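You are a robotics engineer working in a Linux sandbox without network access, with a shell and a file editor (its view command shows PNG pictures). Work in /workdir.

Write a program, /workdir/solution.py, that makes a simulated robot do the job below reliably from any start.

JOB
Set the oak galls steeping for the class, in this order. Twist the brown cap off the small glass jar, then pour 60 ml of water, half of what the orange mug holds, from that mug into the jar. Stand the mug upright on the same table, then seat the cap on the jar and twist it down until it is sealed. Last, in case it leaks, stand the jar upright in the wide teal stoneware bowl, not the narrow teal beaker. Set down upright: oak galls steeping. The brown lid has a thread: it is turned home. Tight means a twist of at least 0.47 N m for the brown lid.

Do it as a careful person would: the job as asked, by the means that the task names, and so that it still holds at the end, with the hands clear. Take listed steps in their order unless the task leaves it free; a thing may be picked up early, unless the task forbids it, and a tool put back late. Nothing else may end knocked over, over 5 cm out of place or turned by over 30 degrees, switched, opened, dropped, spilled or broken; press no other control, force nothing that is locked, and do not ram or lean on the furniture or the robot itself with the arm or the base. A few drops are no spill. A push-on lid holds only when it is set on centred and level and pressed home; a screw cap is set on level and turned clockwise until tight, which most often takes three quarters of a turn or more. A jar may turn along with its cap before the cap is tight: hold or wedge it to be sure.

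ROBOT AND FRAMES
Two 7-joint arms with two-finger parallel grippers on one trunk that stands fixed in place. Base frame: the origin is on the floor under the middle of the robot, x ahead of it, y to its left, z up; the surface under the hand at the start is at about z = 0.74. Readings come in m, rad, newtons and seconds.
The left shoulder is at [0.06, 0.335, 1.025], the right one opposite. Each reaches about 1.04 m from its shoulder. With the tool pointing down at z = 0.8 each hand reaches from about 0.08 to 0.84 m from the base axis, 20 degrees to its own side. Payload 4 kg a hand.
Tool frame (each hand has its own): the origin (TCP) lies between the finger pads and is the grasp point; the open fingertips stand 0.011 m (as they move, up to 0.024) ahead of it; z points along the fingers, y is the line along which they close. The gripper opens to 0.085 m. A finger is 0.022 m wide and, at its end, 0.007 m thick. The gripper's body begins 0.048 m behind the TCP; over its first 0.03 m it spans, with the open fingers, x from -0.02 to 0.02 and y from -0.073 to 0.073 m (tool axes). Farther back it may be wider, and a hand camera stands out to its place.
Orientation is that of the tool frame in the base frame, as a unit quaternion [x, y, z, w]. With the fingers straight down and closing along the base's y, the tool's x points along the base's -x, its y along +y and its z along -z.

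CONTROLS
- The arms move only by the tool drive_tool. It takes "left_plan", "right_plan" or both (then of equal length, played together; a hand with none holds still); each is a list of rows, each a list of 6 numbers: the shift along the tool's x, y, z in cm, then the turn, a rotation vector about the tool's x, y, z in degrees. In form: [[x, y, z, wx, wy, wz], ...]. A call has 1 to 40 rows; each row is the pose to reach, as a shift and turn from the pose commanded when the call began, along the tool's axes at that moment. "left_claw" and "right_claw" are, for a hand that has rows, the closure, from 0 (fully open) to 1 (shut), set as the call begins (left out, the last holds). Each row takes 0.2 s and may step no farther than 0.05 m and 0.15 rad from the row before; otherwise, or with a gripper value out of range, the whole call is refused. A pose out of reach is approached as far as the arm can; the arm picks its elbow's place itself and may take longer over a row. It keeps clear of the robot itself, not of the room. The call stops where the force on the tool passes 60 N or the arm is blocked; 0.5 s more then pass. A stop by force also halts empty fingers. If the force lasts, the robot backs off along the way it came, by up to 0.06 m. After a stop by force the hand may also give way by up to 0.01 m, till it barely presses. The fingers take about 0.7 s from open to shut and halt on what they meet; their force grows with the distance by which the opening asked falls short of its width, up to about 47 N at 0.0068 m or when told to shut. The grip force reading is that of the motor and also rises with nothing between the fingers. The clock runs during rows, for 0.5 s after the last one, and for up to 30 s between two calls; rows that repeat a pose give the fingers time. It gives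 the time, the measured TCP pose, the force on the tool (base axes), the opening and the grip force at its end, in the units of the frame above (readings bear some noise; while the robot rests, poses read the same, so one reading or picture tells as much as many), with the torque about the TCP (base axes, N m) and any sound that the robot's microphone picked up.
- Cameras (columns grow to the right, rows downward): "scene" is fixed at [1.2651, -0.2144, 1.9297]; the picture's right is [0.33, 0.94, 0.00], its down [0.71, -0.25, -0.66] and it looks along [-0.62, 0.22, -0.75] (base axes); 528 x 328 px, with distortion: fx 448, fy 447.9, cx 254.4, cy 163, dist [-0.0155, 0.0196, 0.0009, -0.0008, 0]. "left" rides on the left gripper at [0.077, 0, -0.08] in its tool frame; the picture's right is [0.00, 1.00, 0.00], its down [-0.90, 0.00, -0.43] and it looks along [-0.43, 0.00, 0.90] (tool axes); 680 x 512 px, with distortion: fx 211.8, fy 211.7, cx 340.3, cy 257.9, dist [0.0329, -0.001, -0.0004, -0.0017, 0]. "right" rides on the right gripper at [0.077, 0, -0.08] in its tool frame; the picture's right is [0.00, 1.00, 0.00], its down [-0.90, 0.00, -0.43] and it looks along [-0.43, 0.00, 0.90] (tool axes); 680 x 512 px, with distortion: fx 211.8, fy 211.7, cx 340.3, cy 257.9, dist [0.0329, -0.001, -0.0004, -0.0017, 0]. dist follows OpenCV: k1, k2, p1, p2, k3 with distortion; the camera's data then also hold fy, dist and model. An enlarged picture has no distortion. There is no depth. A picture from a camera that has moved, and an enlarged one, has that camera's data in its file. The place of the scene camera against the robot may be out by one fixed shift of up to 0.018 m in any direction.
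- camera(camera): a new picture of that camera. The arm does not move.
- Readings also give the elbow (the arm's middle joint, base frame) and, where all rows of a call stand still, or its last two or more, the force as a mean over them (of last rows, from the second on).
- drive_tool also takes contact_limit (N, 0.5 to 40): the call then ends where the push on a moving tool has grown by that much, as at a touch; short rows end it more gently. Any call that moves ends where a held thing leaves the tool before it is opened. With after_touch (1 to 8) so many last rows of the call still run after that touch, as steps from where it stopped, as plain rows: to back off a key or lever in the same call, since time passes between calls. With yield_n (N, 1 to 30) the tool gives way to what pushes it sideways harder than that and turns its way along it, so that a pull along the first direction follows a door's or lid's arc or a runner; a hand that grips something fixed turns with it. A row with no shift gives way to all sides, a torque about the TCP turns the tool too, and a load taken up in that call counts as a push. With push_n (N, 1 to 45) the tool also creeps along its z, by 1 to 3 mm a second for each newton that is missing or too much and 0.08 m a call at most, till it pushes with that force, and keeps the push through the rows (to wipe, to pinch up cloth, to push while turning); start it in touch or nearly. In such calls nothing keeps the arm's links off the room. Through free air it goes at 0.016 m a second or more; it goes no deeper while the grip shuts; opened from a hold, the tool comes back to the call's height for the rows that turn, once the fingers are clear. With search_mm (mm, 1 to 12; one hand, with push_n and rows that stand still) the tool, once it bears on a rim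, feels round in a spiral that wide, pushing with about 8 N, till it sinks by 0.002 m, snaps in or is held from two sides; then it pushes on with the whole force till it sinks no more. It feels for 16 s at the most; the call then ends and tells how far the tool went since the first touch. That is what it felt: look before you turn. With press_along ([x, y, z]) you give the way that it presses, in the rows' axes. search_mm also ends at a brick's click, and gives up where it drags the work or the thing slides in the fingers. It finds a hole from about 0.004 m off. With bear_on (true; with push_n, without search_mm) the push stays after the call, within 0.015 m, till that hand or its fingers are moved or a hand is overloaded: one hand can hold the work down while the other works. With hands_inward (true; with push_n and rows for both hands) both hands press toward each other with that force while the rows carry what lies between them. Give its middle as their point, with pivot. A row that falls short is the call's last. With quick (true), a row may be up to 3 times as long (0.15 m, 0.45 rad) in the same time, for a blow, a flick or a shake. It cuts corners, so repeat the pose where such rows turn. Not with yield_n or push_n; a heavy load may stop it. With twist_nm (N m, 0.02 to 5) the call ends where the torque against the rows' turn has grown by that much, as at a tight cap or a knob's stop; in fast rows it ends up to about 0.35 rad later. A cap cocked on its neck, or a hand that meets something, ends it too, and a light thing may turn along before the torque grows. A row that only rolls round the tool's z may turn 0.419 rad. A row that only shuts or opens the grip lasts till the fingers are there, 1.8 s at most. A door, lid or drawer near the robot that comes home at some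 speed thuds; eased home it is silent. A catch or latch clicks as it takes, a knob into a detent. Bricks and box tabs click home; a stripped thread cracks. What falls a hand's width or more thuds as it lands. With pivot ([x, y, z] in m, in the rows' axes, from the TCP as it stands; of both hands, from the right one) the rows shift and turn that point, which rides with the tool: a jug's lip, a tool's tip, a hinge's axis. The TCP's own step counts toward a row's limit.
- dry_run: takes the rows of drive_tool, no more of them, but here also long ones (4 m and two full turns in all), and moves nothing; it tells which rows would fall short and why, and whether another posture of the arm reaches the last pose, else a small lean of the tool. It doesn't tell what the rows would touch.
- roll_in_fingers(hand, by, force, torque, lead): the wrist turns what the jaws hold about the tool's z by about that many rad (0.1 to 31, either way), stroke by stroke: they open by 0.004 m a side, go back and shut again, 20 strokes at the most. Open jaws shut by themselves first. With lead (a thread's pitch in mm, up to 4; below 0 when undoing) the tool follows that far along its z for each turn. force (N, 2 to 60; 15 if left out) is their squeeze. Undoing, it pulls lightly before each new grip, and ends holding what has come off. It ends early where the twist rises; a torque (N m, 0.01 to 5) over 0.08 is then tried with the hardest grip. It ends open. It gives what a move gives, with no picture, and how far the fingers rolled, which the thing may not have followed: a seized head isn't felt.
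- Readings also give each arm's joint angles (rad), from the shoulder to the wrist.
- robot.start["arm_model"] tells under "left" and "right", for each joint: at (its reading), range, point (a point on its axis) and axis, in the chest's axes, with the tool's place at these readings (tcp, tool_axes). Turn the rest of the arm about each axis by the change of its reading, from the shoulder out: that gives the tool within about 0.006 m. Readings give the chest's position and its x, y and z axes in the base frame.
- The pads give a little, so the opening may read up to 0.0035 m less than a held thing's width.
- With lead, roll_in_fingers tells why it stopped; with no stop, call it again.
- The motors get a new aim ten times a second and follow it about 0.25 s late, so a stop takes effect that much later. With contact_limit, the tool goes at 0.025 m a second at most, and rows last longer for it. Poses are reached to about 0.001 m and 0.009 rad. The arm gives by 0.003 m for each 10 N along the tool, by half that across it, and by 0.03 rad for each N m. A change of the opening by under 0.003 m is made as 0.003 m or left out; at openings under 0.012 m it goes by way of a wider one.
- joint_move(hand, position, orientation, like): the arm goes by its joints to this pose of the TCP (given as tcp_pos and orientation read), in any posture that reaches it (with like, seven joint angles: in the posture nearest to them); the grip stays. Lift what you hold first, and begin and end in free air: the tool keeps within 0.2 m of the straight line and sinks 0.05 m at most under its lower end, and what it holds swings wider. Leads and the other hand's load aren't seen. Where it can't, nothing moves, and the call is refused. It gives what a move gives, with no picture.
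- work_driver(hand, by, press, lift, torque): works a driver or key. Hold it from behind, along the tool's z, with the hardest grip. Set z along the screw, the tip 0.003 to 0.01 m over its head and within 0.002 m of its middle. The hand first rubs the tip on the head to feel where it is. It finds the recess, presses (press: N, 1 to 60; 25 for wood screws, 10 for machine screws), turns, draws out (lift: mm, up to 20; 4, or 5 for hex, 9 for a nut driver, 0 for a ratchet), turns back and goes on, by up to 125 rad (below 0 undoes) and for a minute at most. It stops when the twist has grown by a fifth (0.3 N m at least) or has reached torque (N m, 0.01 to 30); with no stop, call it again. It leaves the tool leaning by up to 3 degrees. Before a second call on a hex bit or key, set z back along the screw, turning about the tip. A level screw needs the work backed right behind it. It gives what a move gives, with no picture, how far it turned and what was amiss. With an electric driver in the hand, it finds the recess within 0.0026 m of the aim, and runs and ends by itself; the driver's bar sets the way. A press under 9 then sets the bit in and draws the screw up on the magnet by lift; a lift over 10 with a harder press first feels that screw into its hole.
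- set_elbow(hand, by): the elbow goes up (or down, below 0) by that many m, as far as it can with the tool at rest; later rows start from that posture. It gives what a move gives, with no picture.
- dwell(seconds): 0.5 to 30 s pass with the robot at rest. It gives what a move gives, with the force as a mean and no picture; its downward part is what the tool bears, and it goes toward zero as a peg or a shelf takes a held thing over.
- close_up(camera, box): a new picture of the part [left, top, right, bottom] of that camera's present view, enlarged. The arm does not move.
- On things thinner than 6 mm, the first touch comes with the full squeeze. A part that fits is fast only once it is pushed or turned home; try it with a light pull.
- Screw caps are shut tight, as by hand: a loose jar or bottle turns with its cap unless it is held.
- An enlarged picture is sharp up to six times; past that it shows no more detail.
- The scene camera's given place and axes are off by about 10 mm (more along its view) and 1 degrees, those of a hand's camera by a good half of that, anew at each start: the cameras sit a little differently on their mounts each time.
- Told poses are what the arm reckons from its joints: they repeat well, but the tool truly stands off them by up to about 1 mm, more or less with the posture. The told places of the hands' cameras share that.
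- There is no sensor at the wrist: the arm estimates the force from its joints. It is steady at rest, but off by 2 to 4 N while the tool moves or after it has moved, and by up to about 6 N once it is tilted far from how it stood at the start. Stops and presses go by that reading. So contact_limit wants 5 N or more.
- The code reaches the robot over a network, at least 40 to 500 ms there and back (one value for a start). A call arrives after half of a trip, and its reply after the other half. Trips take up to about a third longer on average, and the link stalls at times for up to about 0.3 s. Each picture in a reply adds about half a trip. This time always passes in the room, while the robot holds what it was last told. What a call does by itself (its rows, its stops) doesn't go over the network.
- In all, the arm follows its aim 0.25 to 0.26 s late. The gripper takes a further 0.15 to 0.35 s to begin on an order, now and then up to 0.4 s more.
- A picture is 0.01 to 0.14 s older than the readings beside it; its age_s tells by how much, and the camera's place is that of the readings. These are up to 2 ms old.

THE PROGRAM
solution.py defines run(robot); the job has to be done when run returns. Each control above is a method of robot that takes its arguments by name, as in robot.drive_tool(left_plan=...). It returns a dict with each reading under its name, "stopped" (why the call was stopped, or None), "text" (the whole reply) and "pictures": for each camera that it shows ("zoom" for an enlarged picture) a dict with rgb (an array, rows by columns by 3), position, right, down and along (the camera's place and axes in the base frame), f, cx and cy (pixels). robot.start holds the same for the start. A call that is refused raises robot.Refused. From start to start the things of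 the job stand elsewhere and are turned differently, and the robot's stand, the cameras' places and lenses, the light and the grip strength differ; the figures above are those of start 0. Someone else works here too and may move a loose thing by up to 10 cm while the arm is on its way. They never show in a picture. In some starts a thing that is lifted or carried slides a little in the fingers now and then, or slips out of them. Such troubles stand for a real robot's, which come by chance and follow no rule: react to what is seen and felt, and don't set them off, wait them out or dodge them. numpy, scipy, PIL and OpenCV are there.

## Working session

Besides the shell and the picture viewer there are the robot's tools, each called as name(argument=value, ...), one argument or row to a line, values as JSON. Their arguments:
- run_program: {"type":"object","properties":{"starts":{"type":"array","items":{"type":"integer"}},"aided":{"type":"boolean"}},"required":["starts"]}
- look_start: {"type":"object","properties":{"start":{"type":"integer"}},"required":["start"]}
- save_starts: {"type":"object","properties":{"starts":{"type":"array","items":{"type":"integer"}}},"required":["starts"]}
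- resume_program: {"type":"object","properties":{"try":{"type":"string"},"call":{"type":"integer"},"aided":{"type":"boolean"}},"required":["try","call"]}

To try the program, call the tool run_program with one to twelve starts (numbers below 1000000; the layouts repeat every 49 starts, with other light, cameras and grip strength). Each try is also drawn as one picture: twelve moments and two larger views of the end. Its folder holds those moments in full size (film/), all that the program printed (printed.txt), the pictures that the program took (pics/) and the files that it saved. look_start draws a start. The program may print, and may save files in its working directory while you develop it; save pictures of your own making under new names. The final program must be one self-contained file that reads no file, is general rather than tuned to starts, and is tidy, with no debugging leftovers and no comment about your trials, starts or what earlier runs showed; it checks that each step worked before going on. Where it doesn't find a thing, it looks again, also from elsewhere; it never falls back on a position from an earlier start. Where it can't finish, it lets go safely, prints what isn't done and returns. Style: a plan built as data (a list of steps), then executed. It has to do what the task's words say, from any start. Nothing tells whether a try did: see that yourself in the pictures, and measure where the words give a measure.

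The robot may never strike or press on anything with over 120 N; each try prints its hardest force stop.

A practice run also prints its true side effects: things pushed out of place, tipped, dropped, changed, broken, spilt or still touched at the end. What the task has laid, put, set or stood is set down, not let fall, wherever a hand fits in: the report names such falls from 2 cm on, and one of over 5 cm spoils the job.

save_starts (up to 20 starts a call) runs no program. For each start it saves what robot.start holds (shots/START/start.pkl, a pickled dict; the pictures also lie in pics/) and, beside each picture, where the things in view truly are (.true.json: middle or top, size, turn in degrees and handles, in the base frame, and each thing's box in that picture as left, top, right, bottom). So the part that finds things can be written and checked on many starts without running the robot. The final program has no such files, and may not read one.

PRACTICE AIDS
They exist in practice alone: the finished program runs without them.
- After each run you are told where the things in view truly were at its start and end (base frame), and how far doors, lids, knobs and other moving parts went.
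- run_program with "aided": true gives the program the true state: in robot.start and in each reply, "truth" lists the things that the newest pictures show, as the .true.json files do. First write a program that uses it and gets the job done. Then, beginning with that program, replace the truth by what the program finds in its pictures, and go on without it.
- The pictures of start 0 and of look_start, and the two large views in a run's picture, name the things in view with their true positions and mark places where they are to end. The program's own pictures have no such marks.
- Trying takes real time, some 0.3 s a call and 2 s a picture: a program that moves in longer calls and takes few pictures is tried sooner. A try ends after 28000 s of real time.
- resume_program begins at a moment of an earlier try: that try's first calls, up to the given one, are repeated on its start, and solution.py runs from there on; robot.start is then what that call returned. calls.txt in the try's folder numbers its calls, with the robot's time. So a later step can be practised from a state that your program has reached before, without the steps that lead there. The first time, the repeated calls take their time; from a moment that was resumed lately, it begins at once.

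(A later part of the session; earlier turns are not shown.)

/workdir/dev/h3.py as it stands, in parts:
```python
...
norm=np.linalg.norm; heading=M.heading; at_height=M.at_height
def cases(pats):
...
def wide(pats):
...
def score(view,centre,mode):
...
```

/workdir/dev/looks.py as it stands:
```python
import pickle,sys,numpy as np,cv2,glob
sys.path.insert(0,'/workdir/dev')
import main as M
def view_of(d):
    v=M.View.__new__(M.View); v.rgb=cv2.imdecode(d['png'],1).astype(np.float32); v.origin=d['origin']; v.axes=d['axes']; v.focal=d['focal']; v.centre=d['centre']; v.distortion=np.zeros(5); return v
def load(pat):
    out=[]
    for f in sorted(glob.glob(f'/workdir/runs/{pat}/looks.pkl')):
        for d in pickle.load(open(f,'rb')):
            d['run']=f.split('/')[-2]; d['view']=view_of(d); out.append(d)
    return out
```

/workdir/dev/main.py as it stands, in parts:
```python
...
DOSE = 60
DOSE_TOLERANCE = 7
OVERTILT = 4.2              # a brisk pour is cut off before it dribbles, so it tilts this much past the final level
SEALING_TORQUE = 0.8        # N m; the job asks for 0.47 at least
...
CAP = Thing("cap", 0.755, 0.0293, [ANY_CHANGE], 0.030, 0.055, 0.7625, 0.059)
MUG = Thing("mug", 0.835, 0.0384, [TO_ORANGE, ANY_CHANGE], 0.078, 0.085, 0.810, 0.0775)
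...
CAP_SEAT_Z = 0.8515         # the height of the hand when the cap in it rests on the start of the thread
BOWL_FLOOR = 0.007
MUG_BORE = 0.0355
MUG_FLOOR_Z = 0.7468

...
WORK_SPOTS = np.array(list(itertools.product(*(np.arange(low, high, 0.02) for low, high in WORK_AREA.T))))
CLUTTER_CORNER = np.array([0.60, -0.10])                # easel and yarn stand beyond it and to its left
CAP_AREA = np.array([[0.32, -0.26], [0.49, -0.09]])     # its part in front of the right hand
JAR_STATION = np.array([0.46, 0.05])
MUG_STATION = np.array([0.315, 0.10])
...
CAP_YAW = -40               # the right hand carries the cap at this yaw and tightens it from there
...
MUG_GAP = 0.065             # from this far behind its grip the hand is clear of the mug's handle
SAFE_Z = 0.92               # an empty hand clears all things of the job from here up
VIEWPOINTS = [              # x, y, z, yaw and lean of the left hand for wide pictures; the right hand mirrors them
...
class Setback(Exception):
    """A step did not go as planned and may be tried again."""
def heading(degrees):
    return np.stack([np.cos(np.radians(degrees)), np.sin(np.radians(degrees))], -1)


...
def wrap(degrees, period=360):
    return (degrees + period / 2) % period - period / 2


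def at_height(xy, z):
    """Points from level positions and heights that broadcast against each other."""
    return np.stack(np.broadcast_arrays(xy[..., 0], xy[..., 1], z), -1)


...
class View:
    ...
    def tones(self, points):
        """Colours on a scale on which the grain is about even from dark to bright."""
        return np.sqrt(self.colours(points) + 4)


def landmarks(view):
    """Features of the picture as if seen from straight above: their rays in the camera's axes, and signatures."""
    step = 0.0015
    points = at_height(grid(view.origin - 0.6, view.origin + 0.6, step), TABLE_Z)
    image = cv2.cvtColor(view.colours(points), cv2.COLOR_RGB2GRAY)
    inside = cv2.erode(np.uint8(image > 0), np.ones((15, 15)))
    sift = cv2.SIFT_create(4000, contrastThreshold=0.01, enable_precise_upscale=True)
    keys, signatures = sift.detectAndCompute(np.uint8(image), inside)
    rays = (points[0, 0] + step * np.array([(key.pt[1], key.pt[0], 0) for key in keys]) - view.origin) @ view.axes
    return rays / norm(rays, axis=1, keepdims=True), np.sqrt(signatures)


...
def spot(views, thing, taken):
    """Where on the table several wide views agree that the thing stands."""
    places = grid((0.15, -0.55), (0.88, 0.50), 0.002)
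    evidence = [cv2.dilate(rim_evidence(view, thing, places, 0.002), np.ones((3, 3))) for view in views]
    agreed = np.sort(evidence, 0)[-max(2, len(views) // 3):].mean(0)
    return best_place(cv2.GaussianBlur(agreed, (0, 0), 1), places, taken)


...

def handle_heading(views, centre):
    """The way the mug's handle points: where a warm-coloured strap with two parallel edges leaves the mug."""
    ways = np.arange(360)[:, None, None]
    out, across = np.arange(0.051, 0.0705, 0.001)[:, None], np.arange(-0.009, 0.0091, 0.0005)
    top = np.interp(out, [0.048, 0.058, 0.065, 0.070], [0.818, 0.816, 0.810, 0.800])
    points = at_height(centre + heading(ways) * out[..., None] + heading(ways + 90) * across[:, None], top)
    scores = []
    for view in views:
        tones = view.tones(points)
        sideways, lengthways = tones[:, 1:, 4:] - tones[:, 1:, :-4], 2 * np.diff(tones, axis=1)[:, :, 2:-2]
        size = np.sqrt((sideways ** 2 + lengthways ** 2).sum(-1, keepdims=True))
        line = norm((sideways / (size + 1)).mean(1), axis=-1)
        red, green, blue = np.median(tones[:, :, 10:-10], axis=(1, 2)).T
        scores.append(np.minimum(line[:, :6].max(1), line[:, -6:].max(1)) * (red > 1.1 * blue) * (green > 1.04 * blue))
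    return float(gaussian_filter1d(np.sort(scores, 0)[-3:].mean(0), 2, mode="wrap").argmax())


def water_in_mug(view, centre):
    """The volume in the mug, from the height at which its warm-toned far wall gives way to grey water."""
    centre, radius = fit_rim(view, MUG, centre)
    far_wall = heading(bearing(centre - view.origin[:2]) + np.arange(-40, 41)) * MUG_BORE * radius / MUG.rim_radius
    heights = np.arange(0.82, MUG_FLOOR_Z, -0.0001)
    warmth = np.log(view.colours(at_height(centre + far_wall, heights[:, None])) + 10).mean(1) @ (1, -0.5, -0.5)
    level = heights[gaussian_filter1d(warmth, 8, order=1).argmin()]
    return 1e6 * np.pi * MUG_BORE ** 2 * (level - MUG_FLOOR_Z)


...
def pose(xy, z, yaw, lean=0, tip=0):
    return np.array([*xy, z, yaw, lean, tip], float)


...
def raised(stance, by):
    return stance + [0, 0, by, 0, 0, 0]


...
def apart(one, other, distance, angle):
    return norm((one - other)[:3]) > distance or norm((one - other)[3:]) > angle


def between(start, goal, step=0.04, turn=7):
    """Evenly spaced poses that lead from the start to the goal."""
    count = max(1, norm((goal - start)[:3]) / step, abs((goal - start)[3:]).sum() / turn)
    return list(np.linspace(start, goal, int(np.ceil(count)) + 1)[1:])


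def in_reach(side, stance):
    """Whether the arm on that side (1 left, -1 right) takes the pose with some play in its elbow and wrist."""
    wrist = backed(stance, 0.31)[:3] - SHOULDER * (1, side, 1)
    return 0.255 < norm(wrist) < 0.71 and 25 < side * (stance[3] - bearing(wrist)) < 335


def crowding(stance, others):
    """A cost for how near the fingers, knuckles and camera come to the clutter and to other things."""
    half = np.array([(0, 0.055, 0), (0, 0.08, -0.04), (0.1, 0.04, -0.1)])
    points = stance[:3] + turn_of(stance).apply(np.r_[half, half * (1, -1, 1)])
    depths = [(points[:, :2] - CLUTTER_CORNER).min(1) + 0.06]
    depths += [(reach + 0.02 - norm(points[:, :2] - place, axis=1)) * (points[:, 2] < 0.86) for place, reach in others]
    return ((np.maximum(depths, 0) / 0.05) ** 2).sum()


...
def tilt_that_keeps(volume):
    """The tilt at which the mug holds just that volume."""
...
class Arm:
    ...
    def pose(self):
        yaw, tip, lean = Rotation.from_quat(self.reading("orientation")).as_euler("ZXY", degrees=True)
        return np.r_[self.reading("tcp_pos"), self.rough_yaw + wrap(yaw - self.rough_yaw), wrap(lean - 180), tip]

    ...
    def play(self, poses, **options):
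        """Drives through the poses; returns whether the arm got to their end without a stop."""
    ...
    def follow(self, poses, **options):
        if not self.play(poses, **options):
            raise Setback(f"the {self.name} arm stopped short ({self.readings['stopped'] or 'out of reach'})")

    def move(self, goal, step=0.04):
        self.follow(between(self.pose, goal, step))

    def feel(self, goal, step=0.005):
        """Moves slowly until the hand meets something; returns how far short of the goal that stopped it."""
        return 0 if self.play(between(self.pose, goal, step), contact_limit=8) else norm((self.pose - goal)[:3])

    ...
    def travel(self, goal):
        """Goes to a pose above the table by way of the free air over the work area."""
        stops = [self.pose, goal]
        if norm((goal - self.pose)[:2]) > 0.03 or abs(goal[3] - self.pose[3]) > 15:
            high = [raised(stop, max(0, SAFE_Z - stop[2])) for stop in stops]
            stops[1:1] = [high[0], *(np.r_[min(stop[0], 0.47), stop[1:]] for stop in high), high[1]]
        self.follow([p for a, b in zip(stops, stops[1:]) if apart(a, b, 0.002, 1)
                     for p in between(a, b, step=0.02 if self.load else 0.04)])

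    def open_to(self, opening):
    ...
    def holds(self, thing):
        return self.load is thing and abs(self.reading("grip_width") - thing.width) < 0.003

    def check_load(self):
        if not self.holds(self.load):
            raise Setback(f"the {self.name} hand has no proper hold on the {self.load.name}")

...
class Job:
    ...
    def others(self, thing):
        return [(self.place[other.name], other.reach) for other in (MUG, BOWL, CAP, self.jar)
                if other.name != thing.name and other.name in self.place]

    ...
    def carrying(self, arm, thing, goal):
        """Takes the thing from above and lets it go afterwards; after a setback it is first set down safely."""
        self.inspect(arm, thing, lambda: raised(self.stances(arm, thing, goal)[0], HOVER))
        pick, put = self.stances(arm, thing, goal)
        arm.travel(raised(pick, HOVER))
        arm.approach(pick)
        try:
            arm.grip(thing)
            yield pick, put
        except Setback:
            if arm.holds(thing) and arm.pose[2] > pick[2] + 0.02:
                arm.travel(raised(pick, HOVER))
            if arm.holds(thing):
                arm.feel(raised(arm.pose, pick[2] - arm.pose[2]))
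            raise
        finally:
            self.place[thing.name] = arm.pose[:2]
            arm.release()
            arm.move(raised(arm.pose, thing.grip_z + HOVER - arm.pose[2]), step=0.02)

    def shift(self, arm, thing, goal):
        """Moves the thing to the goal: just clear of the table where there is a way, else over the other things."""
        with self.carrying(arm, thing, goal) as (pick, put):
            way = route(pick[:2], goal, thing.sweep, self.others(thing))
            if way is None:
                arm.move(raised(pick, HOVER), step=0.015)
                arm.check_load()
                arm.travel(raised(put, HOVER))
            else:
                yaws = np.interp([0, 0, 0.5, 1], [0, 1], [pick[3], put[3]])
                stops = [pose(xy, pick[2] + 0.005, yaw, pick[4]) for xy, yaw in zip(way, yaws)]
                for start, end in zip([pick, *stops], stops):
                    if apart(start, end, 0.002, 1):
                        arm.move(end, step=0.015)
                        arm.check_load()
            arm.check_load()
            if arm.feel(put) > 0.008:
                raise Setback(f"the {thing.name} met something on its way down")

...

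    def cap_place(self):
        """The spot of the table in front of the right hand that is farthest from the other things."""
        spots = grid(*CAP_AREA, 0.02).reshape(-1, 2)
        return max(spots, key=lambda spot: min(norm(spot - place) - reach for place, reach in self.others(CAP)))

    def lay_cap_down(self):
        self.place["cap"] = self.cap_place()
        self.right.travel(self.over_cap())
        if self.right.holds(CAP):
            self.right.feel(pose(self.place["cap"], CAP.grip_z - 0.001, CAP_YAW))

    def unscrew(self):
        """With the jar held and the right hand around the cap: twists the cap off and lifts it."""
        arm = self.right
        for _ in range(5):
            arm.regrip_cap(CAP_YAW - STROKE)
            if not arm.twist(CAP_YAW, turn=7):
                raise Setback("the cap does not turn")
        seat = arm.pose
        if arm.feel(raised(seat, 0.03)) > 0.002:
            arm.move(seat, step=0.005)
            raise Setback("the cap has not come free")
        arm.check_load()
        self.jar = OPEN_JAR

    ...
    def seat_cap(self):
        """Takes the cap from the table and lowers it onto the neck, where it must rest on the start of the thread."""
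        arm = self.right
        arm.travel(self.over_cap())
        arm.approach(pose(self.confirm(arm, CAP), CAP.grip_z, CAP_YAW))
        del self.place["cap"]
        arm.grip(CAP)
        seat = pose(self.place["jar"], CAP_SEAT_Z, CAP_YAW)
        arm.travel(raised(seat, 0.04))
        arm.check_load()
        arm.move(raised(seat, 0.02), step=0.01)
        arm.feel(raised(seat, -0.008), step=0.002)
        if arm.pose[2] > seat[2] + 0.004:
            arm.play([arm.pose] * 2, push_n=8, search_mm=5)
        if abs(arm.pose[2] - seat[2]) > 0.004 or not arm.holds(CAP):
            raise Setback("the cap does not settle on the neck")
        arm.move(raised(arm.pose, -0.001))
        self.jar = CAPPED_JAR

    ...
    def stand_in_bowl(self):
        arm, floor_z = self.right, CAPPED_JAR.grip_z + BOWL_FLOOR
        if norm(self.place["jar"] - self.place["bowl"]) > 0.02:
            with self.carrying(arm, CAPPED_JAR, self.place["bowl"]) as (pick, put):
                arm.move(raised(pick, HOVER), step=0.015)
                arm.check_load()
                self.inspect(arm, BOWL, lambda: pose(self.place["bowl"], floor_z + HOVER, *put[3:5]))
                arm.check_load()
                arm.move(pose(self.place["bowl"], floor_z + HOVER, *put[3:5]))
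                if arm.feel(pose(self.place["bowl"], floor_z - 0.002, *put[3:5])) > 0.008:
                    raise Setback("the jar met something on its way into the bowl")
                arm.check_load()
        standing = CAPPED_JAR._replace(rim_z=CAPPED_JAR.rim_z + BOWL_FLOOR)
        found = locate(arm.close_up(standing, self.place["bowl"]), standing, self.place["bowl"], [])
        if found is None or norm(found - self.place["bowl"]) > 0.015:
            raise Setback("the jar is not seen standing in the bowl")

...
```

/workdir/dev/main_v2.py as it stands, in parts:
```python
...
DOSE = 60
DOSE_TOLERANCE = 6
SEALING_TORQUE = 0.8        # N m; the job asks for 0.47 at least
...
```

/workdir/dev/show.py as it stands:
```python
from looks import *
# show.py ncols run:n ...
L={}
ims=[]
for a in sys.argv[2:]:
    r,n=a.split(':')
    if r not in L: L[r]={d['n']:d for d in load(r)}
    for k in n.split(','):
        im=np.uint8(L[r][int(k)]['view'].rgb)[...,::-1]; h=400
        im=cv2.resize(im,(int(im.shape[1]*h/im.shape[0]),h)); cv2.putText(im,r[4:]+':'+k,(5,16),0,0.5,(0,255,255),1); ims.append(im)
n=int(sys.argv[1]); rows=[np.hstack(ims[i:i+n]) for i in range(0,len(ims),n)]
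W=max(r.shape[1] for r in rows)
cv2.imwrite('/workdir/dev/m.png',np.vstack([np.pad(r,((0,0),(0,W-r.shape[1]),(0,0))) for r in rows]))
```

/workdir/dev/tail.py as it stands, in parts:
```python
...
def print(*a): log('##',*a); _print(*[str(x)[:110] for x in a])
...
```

```bash
cd /workdir/dev; cat > h6.py <<'EOF'
from h4 import *
C=cases(['03[01]*','043*']); W=wide(['03[01]*','043*'])
def sc2(view,centre,lo,hi,mode):
    ways=np.arange(360); eps=0.0015; c=0.3; tube=0.0065
    arc=heading(np.linspace(lo,hi,24))*(0.0265,0.029)+(0.0437,0.7964)
    spine=at_height(centre+heading(ways)[:,None]*arc[:,:1],arc[:,1])
    along=np.gradient(spine,axis=1); sight=spine-view.origin; sight/=norm(sight,axis=-1,keepdims=True)
    across=np.cross(along,sight); w=norm(across,axis=-1); across/=w[...,None]
    along=np.cross(across,sight)
    tot=[]
    for s in (1,-1):
        o=spine+s*tube*across
        n,t=[((view.tones(o+eps*d)-view.tones(o-eps*d))**2).sum(-1) for d in (across,along)]
        tot.append((n-t)/(n+t+c))
    r,g,b=np.moveaxis(view.tones(spine),-1,0); warm=(r>1.1*b)*(g>1.0*b)
    e=np.mean(tot,0)
    if mode==0: return (e*w).sum(1)/w.sum(1)
    if mode==1: return (e*w*warm).sum(1)/w.sum(1)
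    if mode==2: return (e*w*w*warm).sum(1)/(w*w).sum(1)
    if mode==3: return (e*w*warm).sum(1)/w.sum(1)+score(view,centre,0)
    if mode==4: return np.minimum(*[(e*w*warm).sum(1)/w.sum(1) for e in tot])
for lo,hi,mode in [(-45,80,0),(-45,80,1),(-45,80,2),(-35,80,2),(-45,80,3),(-35,80,4)]:
  print(lo,hi,mode)
  for S in (C,W):
    R=[]
    for V,c,t,n in S:
        s=gaussian_filter1d(np.sort([sc2(v,c,lo,hi,mode) for v in V],0)[-3:].mean(0),1.5,mode='wrap'); dd=abs(M.wrap(np.arange(360)-t))
        R.append((s[dd<6].max()-s[dd>15].max(),s[dd<6].max(),M.wrap(s.argmax()-t),n))
    R.sort(); print('  ',len(R),'med %.2f'%np.median([r[0] for r in R]),'err',np.percentile([r[2] for r in R],[0,50,100]),[(round(float(r[0]),2),round(float(r[1]),2),r[3][4:]) for r in R[:5]])
EOF
python h6.py | cut -c1-200; python show.py 4 031_start45:38 043_start4:41,26
```

```text
-45 80 0
   79 med 0.28 err [-149.    0.  105.] [(-0.43, -0.18, 'start45:38'), (-0.09, 0.08, 'start4:26'), (-0.03, 0.08, 'start4:43'), (0.02, 0.15, 'start10:26'), (0.02, 0.14, 'start0:35')]
   14 med 0.42 err [-1.  0.  2.] [(0.29, 0.52, 'start6'), (0.34, 0.51, 'start6'), (0.38, 0.61, 'start45'), (0.38, 0.74, 'start2'), (0.4, 0.72, 'start14')]
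-45 80 1
   79 med 0.28 err [-149.    0.    2.] [(-0.37, -0.13, 'start45:38'), (0.12, 0.29, 'start4:41'), (0.13, 0.3, 'start4:26'), (0.15, 0.22, 'start6:26'), (0.15, 0.26, 'start4:43')]
   14 med 0.42 err [-1.  0.  2.] [(0.29, 0.52, 'start6'), (0.33, 0.51, 'start6'), (0.38, 0.73, 'start2'), (0.38, 0.61, 'start45'), (0.4, 0.72, 'start14')]
-45 80 2
   79 med 0.28 err [-149.    0.    2.] [(-0.57, -0.29, 'start45:38'), (0.02, 0.11, 'start6:26'), (0.04, 0.21, 'start4:26'), (0.06, 0.19, 'start0:35'), (0.07, 0.17, 'start4:43')]
   14 med 0.43 err [-1.  0.  2.] [(0.31, 0.56, 'start6'), (0.36, 0.54, 'start6'), (0.37, 0.75, 'start2'), (0.39, 0.74, 'start14'), (0.41, 0.67, 'start0')]
-35 80 2
   79 med 0.24 err [-149.    1.    2.] [(-0.47, -0.17, 'start45:38'), (0.03, 0.16, 'start0:35'), (0.04, 0.18, 'start10:26'), (0.07, 0.24, 'start4:26'), (0.07, 0.21, 'start10:26')]
   14 med 0.42 err [-2.  0.  2.] [(0.3, 0.56, 'start6'), (0.35, 0.65, 'start45'), (0.36, 0.75, 'start14'), (0.36, 0.57, 'start6'), (0.39, 0.77, 'start2')]
-45 80 3
   79 med 0.41 err [-148.   -1.    2.] [(-0.22, 0.37, 'start45:38'), (0.17, 0.58, 'start4:41'), (0.21, 0.72, 'start4:36'), (0.22, 0.59, 'start28:50'), (0.23, 0.69, 'start4:51')]
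   14 med 0.87 err [-2.  0.  2.] [(0.42, 0.79, 'start6'), (0.47, 0.82, 'start6'), (0.56, 1.04, 'start45'), (0.67, 1.05, 'start0'), (0.73, 1.25, 'start14')]
-35 80 4
   79 med 0.11 err [-179.    0.  178.] [(-0.28, -0.12, 'start45:38'), (-0.17, -0.0, 'start28:125'), (-0.17, -0.07, 'start10:97'), (-0.16, 0.02, 'start28:101'), (-0.16, 0.03, 'start28:50')]
   14 med 0.45 err [-1.  0.  2.] [(0.28, 0.46, 'start45'), (0.28, 0.42, 'start6'), (0.32, 0.44, 'start6'), (0.34, 0.48, 'start4'), (0.39, 0.53, 'start0')]
```

View /workdir/dev/m.png

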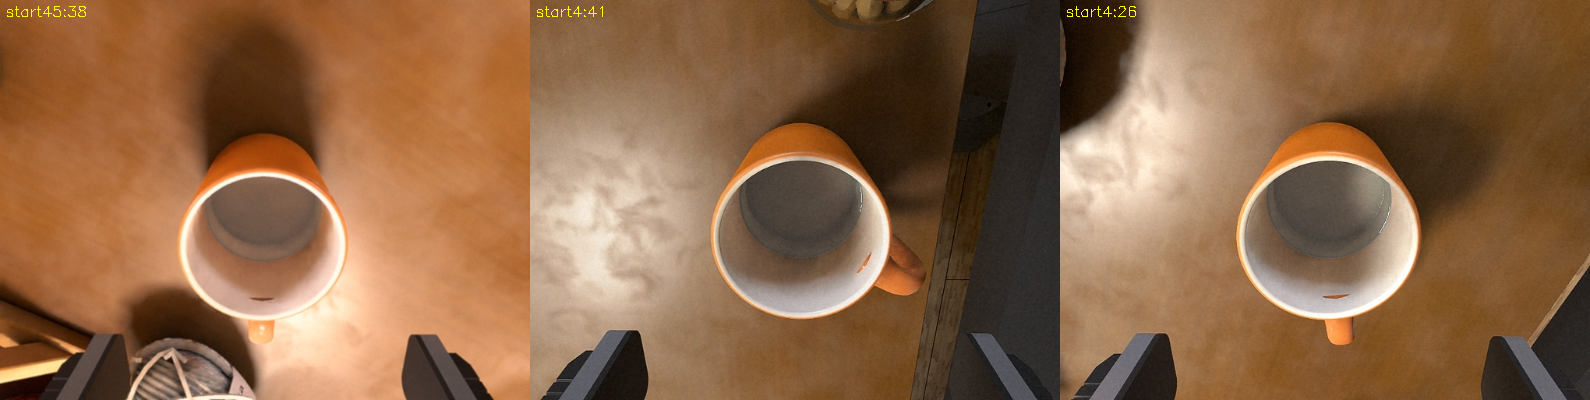

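```bash
cd /workdir/dev; cat > h6.py <<'EOF'
from h4 import *
C=cases(['03[01]*','043*']); W=wide(['03[01]*','043*'])
def sc2(view,centre,lo,hi,mode):
    ways=np.arange(360); eps=0.0015; c=0.3; tube=0.0065
    arc=heading(np.linspace(lo,hi,24))*(0.0265,0.029)+(0.0437,0.7964)
    spine=at_height(centre+heading(ways)[:,None]*arc[:,:1],arc[:,1])
    sight=spine-view.origin; sight/=norm(sight,axis=-1,keepdims=True)
    across=np.cross(np.gradient(spine,axis=1),sight); across/=norm(across,axis=-1,keepdims=True)
    along=np.cross(across,sight)
    o=np.concatenate([spine+tube*across,spine-tube*across],1); across=np.tile(across,(1,2,1)); along=np.tile(along,(1,2,1))
    n,t=[((view.tones(o+eps*d)-view.tones(o-eps*d))**2).sum(-1) for d in (across,along)]
    e=(n-t)/(n+t+c)
    cr=view.origin+(o-view.origin)*(0.835-view.origin[2])/(o[...,2:]-view.origin[2])
    vis=norm(cr[...,:2]-centre,axis=-1)>0.0415
    r,g,b=np.moveaxis(view.tones(spine),-1,0); warm=np.tile((r>1.1*b)*(g>1.0*b),(1,2))
    if mode==0: return (e*vis).sum(1)/(vis.sum(1)+10)
    if mode==1: return (e*vis*warm).sum(1)/(vis.sum(1)+10)
    if mode==2: return (e*vis*warm).sum(1)/np.sqrt(48*(vis.sum(1)+1))
    if mode==3: return (e*vis*warm).sum(1)/48
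for lo,hi,mode in [(-45,80,0),(-45,80,1),(-45,80,2),(-45,80,3),(-70,85,1),(-70,85,2)]:
  print(lo,hi,mode)
  for S in (C,W):
    R=[]
    for V,c,t,n in S:
        s=gaussian_filter1d(np.sort([sc2(v,c,lo,hi,mode) for v in V],0)[-3:].mean(0),1.5,mode='wrap'); dd=abs(M.wrap(np.arange(360)-t))
        R.append((s[dd<6].max()-s[dd>15].max(),s[dd<6].max(),M.wrap(s.argmax()-t),n))
    R.sort(); print('  ',len(R),'med %.2f'%np.median([r[0] for r in R]),'err',np.percentile([r[2] for r in R],[0,50,100]),[(round(float(r[0]),2),round(float(r[1]),2),r[3][4:]) for r in R[:5]])
EOF
python h6.py | cut -c1-200
```

```text
-45 80 0
   79 med 0.20 err [-103.    0.    1.] [(-0.03, 0.31, 'start6:97'), (-0.02, 0.31, 'start6:98'), (-0.02, 0.33, 'start6:133'), (-0.02, 0.32, 'start6:36'), (-0.02, 0.32, 'start6:38')]
   14 med 0.35 err [-1.  0.  2.] [(0.23, 0.4, 'start6'), (0.25, 0.39, 'start6'), (0.26, 0.51, 'start45'), (0.3, 0.57, 'start2'), (0.33, 0.47, 'start0')]
-45 80 1
   79 med 0.20 err [-103.    0.    1.] [(-0.0, 0.32, 'start6:36'), (0.02, 0.32, 'start6:133'), (0.02, 0.31, 'start6:98'), (0.02, 0.32, 'start6:38'), (0.03, 0.32, 'start6:38')]
   14 med 0.35 err [-1.  0.  2.] [(0.23, 0.4, 'start6'), (0.25, 0.39, 'start6'), (0.28, 0.51, 'start45'), (0.3, 0.57, 'start2'), (0.33, 0.47, 'start0')]
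-45 80 2
   79 med 0.24 err [-1.  0.  1.] [(0.04, 0.38, 'start6:36'), (0.05, 0.38, 'start6:133'), (0.06, 0.37, 'start6:98'), (0.06, 0.38, 'start6:38'), (0.07, 0.39, 'start6:38')]
   14 med 0.41 err [-1.  0.  2.] [(0.27, 0.47, 'start6'), (0.3, 0.47, 'start6'), (0.3, 0.57, 'start45'), (0.36, 0.68, 'start2'), (0.39, 0.56, 'start0')]
-45 80 3
   79 med 0.26 err [-1.  0.  1.] [(0.1, 0.38, 'start6:36'), (0.1, 0.38, 'start6:133'), (0.11, 0.37, 'start6:98'), (0.11, 0.39, 'start6:38'), (0.12, 0.39, 'start6:38')]
   14 med 0.41 err [-1.  0.  2.] [(0.27, 0.48, 'start6'), (0.3, 0.53, 'start45'), (0.3, 0.47, 'start6'), (0.36, 0.69, 'start2'), (0.39, 0.59, 'start4')]
-70 85 1
   79 med 0.21 err [-1.  1.  2.] [(0.08, 0.36, 'start6:133'), (0.08, 0.36, 'start6:98'), (0.08, 0.37, 'start6:36'), (0.09, 0.37, 'start6:38'), (0.09, 0.36, 'start6:38')]
   14 med 0.34 err [-1.  0.  2.] [(0.22, 0.38, 'start6'), (0.26, 0.38, 'start6'), (0.27, 0.51, 'start45'), (0.29, 0.49, 'start2'), (0.31, 0.46, 'start0')]
-70 85 2
   79 med 0.26 err [-1.  1.  2.] [(0.13, 0.27, 'start4:41'), (0.15, 0.43, 'start6:133'), (0.15, 0.43, 'start6:98'), (0.15, 0.44, 'start6:36'), (0.16, 0.45, 'start6:38')]
   14 med 0.41 err [-1.  0.  2.] [(0.26, 0.45, 'start6'), (0.3, 0.55, 'start45'), (0.3, 0.45, 'start6'), (0.34, 0.59, 'start2'), (0.36, 0.53, 'start0')]
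```

```bash
cd /workdir/dev; cat > w1.py <<'EOF'
from looks import *
import re
true={6:58,10:57,3:58,4:58,5:59,7:58}
D={}
for s in true:
    L=[d for d in load(f'043_start{s}') if d['thing'][0]=='mug' and len(d['thing'][3])==2 and d['view'].origin[2]>0.97 and d['found'] is not None]
    D[s]=L[-2],L[-1]
for b in (0.0355,0.035,0.0345,0.034,0.0335):
    M.MUG_BORE=b; M.MUG_FLOOR_Z=0.744
    R=np.array([[M.water_in_mug(d['view'],d['found']) for d in D[s]] for s in true])
    print(b,np.round(R[:,0],1),np.round(R[:,0]-R[:,1]-list(true.values()),1))
for b,f in ((0.0355,0.7468),(0.0345,0.7455),(0.0345,0.745),(0.034,0.745),(0.035,0.746)):
    M.MUG_BORE=b; M.MUG_FLOOR_Z=f; print(b,f,M.tilt_that_keeps(120),M.tilt_that_keeps(60))
EOF
python w1.py; grep -h "water" ../runs/043*/log.txt | awk '{printf "%s ",$2; if(NR%3==0) printf "| "}'
```

```text
0.0355 [131.  134.2 133.  130.3 133.  131.4] [6.9 5.6 5.3 6.5 5.9 5.7]
0.035 [131.6 134.7 133.2 130.8 133.2 132. ] [4.7 3.8 3.2 4.3 3.3 4. ]
0.0345 [132.  134.6 133.1 130.9 133.5 132. ] [2.6 1.3 1.1 2.2 1.2 1.8]
0.034 [132.2 134.7 132.9 131.1 133.6 131.8] [ 0.5 -0.3 -1.   0.1 -0.5 -0.6]
0.0335 [132.2 134.3 132.6 130.8 133.6 131.9] [-1.2 -2.4 -2.6 -1.9 -2.6 -2.3]
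0.0355 0.7468 59.81832321455177 70.9597609245051
0.0345 0.7455 60.042421392734916 71.17817546187473
0.0345 0.745 60.291474429590366 71.34569243353899
0.034 0.745 60.06683262796469 71.23081438960791
0.035 0.746 60.010038481710644 71.12222864735732
123.1 121.5 121.2 | 60.6 58.6 58.6 | 121.9 120.8 120.0 | 58.6 57.0 56.2 | 119.2 120.4 120.4 | 54.6 55.4 56.2 | 121.9 120.8 120.8 | 121.9 120.8 120.8 | 57.0 57.0 55.0 | 120.0 119.2 120.0 | 55.0 55.4 56.2 | 120.4 120.8 120.8 | 56.6 56.6 56.6 | 
```

```bash
cd /workdir/dev; python - <<'EOF'
s=open('main.py').read()
def rep(a,b,n=1):
    global s
    assert s.count(a)==n,(a,s.count(a))
    s=s.replace(a,b)
rep("MUG_BORE = 0.0355\nMUG_FLOOR_Z = 0.7468","MUG_BORE = 0.034\nMUG_FLOOR_Z = 0.7475")
rep("OVERTILT = 4.2 ","OVERTILT = 5.2 ")
rep("DOSE_TOLERANCE = 7","DOSE_TOLERANCE = 6")
a=s.index('def handle_heading('); b=s.index('def water_in_mug(')
s=s[:a]+'''def handle_heading(views, centre):
    """The way the mug's handle points: where the outline of a warm-coloured, bent tube fits the edges best."""
    bend = heading(np.linspace(-70, 85, 24)) * (0.0265, 0.029) + (0.0437, 0.7964)
    spine = at_height(centre + heading(np.arange(360))[:, None] * bend[:, :1], bend[:, 1])
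    scores = []
    for view in views:
        sight = unit(spine - view.origin)
        across = unit(np.cross(np.gradient(spine, axis=1), sight))
        outline = np.concatenate([spine + 0.0065 * across, spine - 0.0065 * across], 1)
        steps = [0.0015 * np.tile(way, (1, 2, 1)) for way in (across, np.cross(across, sight))]
        crosswise, lengthwise = (((view.tones(outline + s) - view.tones(outline - s)) ** 2).sum(-1) for s in steps)
        rays = outline - view.origin
        past_rim = view.origin + rays * (MUG.rim_z - view.origin[2]) / rays[..., 2:]
        visible = norm(past_rim[..., :2] - centre, axis=-1) > MUG.rim_radius + 0.003
        red, green, blue = np.moveaxis(np.tile(view.tones(spine), (1, 2, 1)), -1, 0)
        fit = (crosswise - lengthwise) / (crosswise + lengthwise + 0.3) * (red > 1.1 * blue) * (green > blue)
        scores.append((fit * visible).sum(1) / np.sqrt(visible.sum(1) + 1))
    return float(gaussian_filter1d(np.sort(scores, 0)[-3:].mean(0), 1.5, mode="wrap").argmax())


'''+s[b:]
rep('''def at_height(xy, z):''','''def unit(vectors):
    return vectors / norm(vectors, axis=-1, keepdims=True)


def at_height(xy, z):''')
rep("return rays / norm(rays, axis=1, keepdims=True), np.sqrt(signatures)","return unit(rays), np.sqrt(signatures)")
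rep('''CAP_AREA = np.array([[0.32, -0.26], [0.49, -0.09]])     # its part in front of the right hand
''','')
rep('''SAFE_Z = 0.92 ''','''SKIM = 0.018                # things are carried this far above the table where there is a free way
SAG = 0.016                 # by this much a thing may have slid down in the fingers
SAFE_Z = 0.92 ''')
rep("pose(xy, pick[2] + 0.005, yaw, pick[4])","pose(xy, pick[2] + SKIM, yaw, pick[4])")
rep("if arm.feel(put) > 0.008:","if arm.feel(put) > SAG:")
rep("*put[3:5])) > 0.008:","*put[3:5])) > SAG:")
rep("if arm.holds(thing) and arm.pose[2] > pick[2] + 0.02:","if arm.holds(thing) and arm.pose[2] > pick[2] + SKIM + 0.005:")
a=s.index('    def cap_place(self):'); b=s.index('    def unscrew(self):')
s=s[:a]+'''    def cap_place(self):
        """The spot to the right of the jar that is as near to it as leaves room for the hand."""
        def cost(spot):
            room = min(norm(spot - place) - reach for place, reach in self.others(CAP))
            return 5 * max(0, 0.11 - room) + norm(spot - self.place["jar"])

        return min((spot for spot in WORK_SPOTS if spot[1] < -0.05), key=cost)

    def carry_cap(self, place, z):
        """Takes the cap over jar and bowl to that place and height; returns whether it is still in the fingers."""
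        arm, clear_z = self.right, CAP_SEAT_Z + 0.028
        stops = [arm.pose, *(pose(xy, clear_z, CAP_YAW) for xy in (arm.pose[:2], place)), pose(place, z, CAP_YAW)]
        return arm.holds(CAP) and arm.play(through(stops, 0.02)) and arm.holds(CAP)

    def lay_cap_down(self):
        self.place["cap"] = self.cap_place()
        if self.carry_cap(self.place["cap"], CAP.grip_z + SKIM):
            self.right.feel(pose(self.place["cap"], CAP.grip_z - 0.001, CAP_YAW))

'''+s[b:]
rep('''        if arm.feel(raised(seat, 0.03)) > 0.002:
            arm.move(seat, step=0.005)
            raise Setback("the cap has not come free")
        arm.check_load()
''','''        stuck = arm.feel(raised(seat, 0.026)) > 0.002
        arm.check_load()
        if stuck:
            arm.move(seat, step=0.005)
            raise Setback("the cap has not come free")
''')
rep('''        arm.travel(raised(seat, 0.04))
        arm.check_load()
        arm.move(raised(seat, 0.02), step=0.01)
''','''        if not self.carry_cap(self.place["jar"], CAP_SEAT_Z + 0.022):
            raise Setback("the cap has not reached the jar")
''')
rep('''def in_reach(side, stance):''','''def through(stops, step):
    """Poses that lead from the first stop through all the others."""
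    return [p for start, end in zip(stops, stops[1:]) if apart(start, end, 0.002, 1) for p in between(start, end, step)]


def in_reach(side, stance):''')
rep('''        self.follow([p for a, b in zip(stops, stops[1:]) if apart(a, b, 0.002, 1)
                     for p in between(a, b, step=0.02 if self.load else 0.04)])
''','''        self.follow(through(stops, 0.02 if self.load else 0.04))
''')
rep('''                for start, end in zip([pick, *stops], stops):
                    if apart(start, end, 0.002, 1):
                        arm.move(end, step=0.015)
                        arm.check_load()
''','''                arm.follow(through([pick, *stops], 0.015))
''')
rep("(0.1, 0.04, -0.1)])","(0.1, 0.04, -0.06)])")
open('main.py','w').write(s)
EOF
cat > h7.py <<'EOF'
from h3 import *
for S in (cases(['03[01]*','043*']),wide(['03[01]*','043*'])): print(np.percentile([M.wrap(M.handle_heading(V,c)-t) for V,c,t,n in S],[0,50,100]))
print(M.tilt_that_keeps(120),M.tilt_that_keeps(60))
EOF
python h7.py; awk 'length>120{print FILENAME": "FNR}' main.py; cd ..; cat dev/main.py dev/tail.py > solution.py
```

```text
[-1.  1.  2.]
[-1.  0.  2.]
58.781387584858614 70.36465168531882
```

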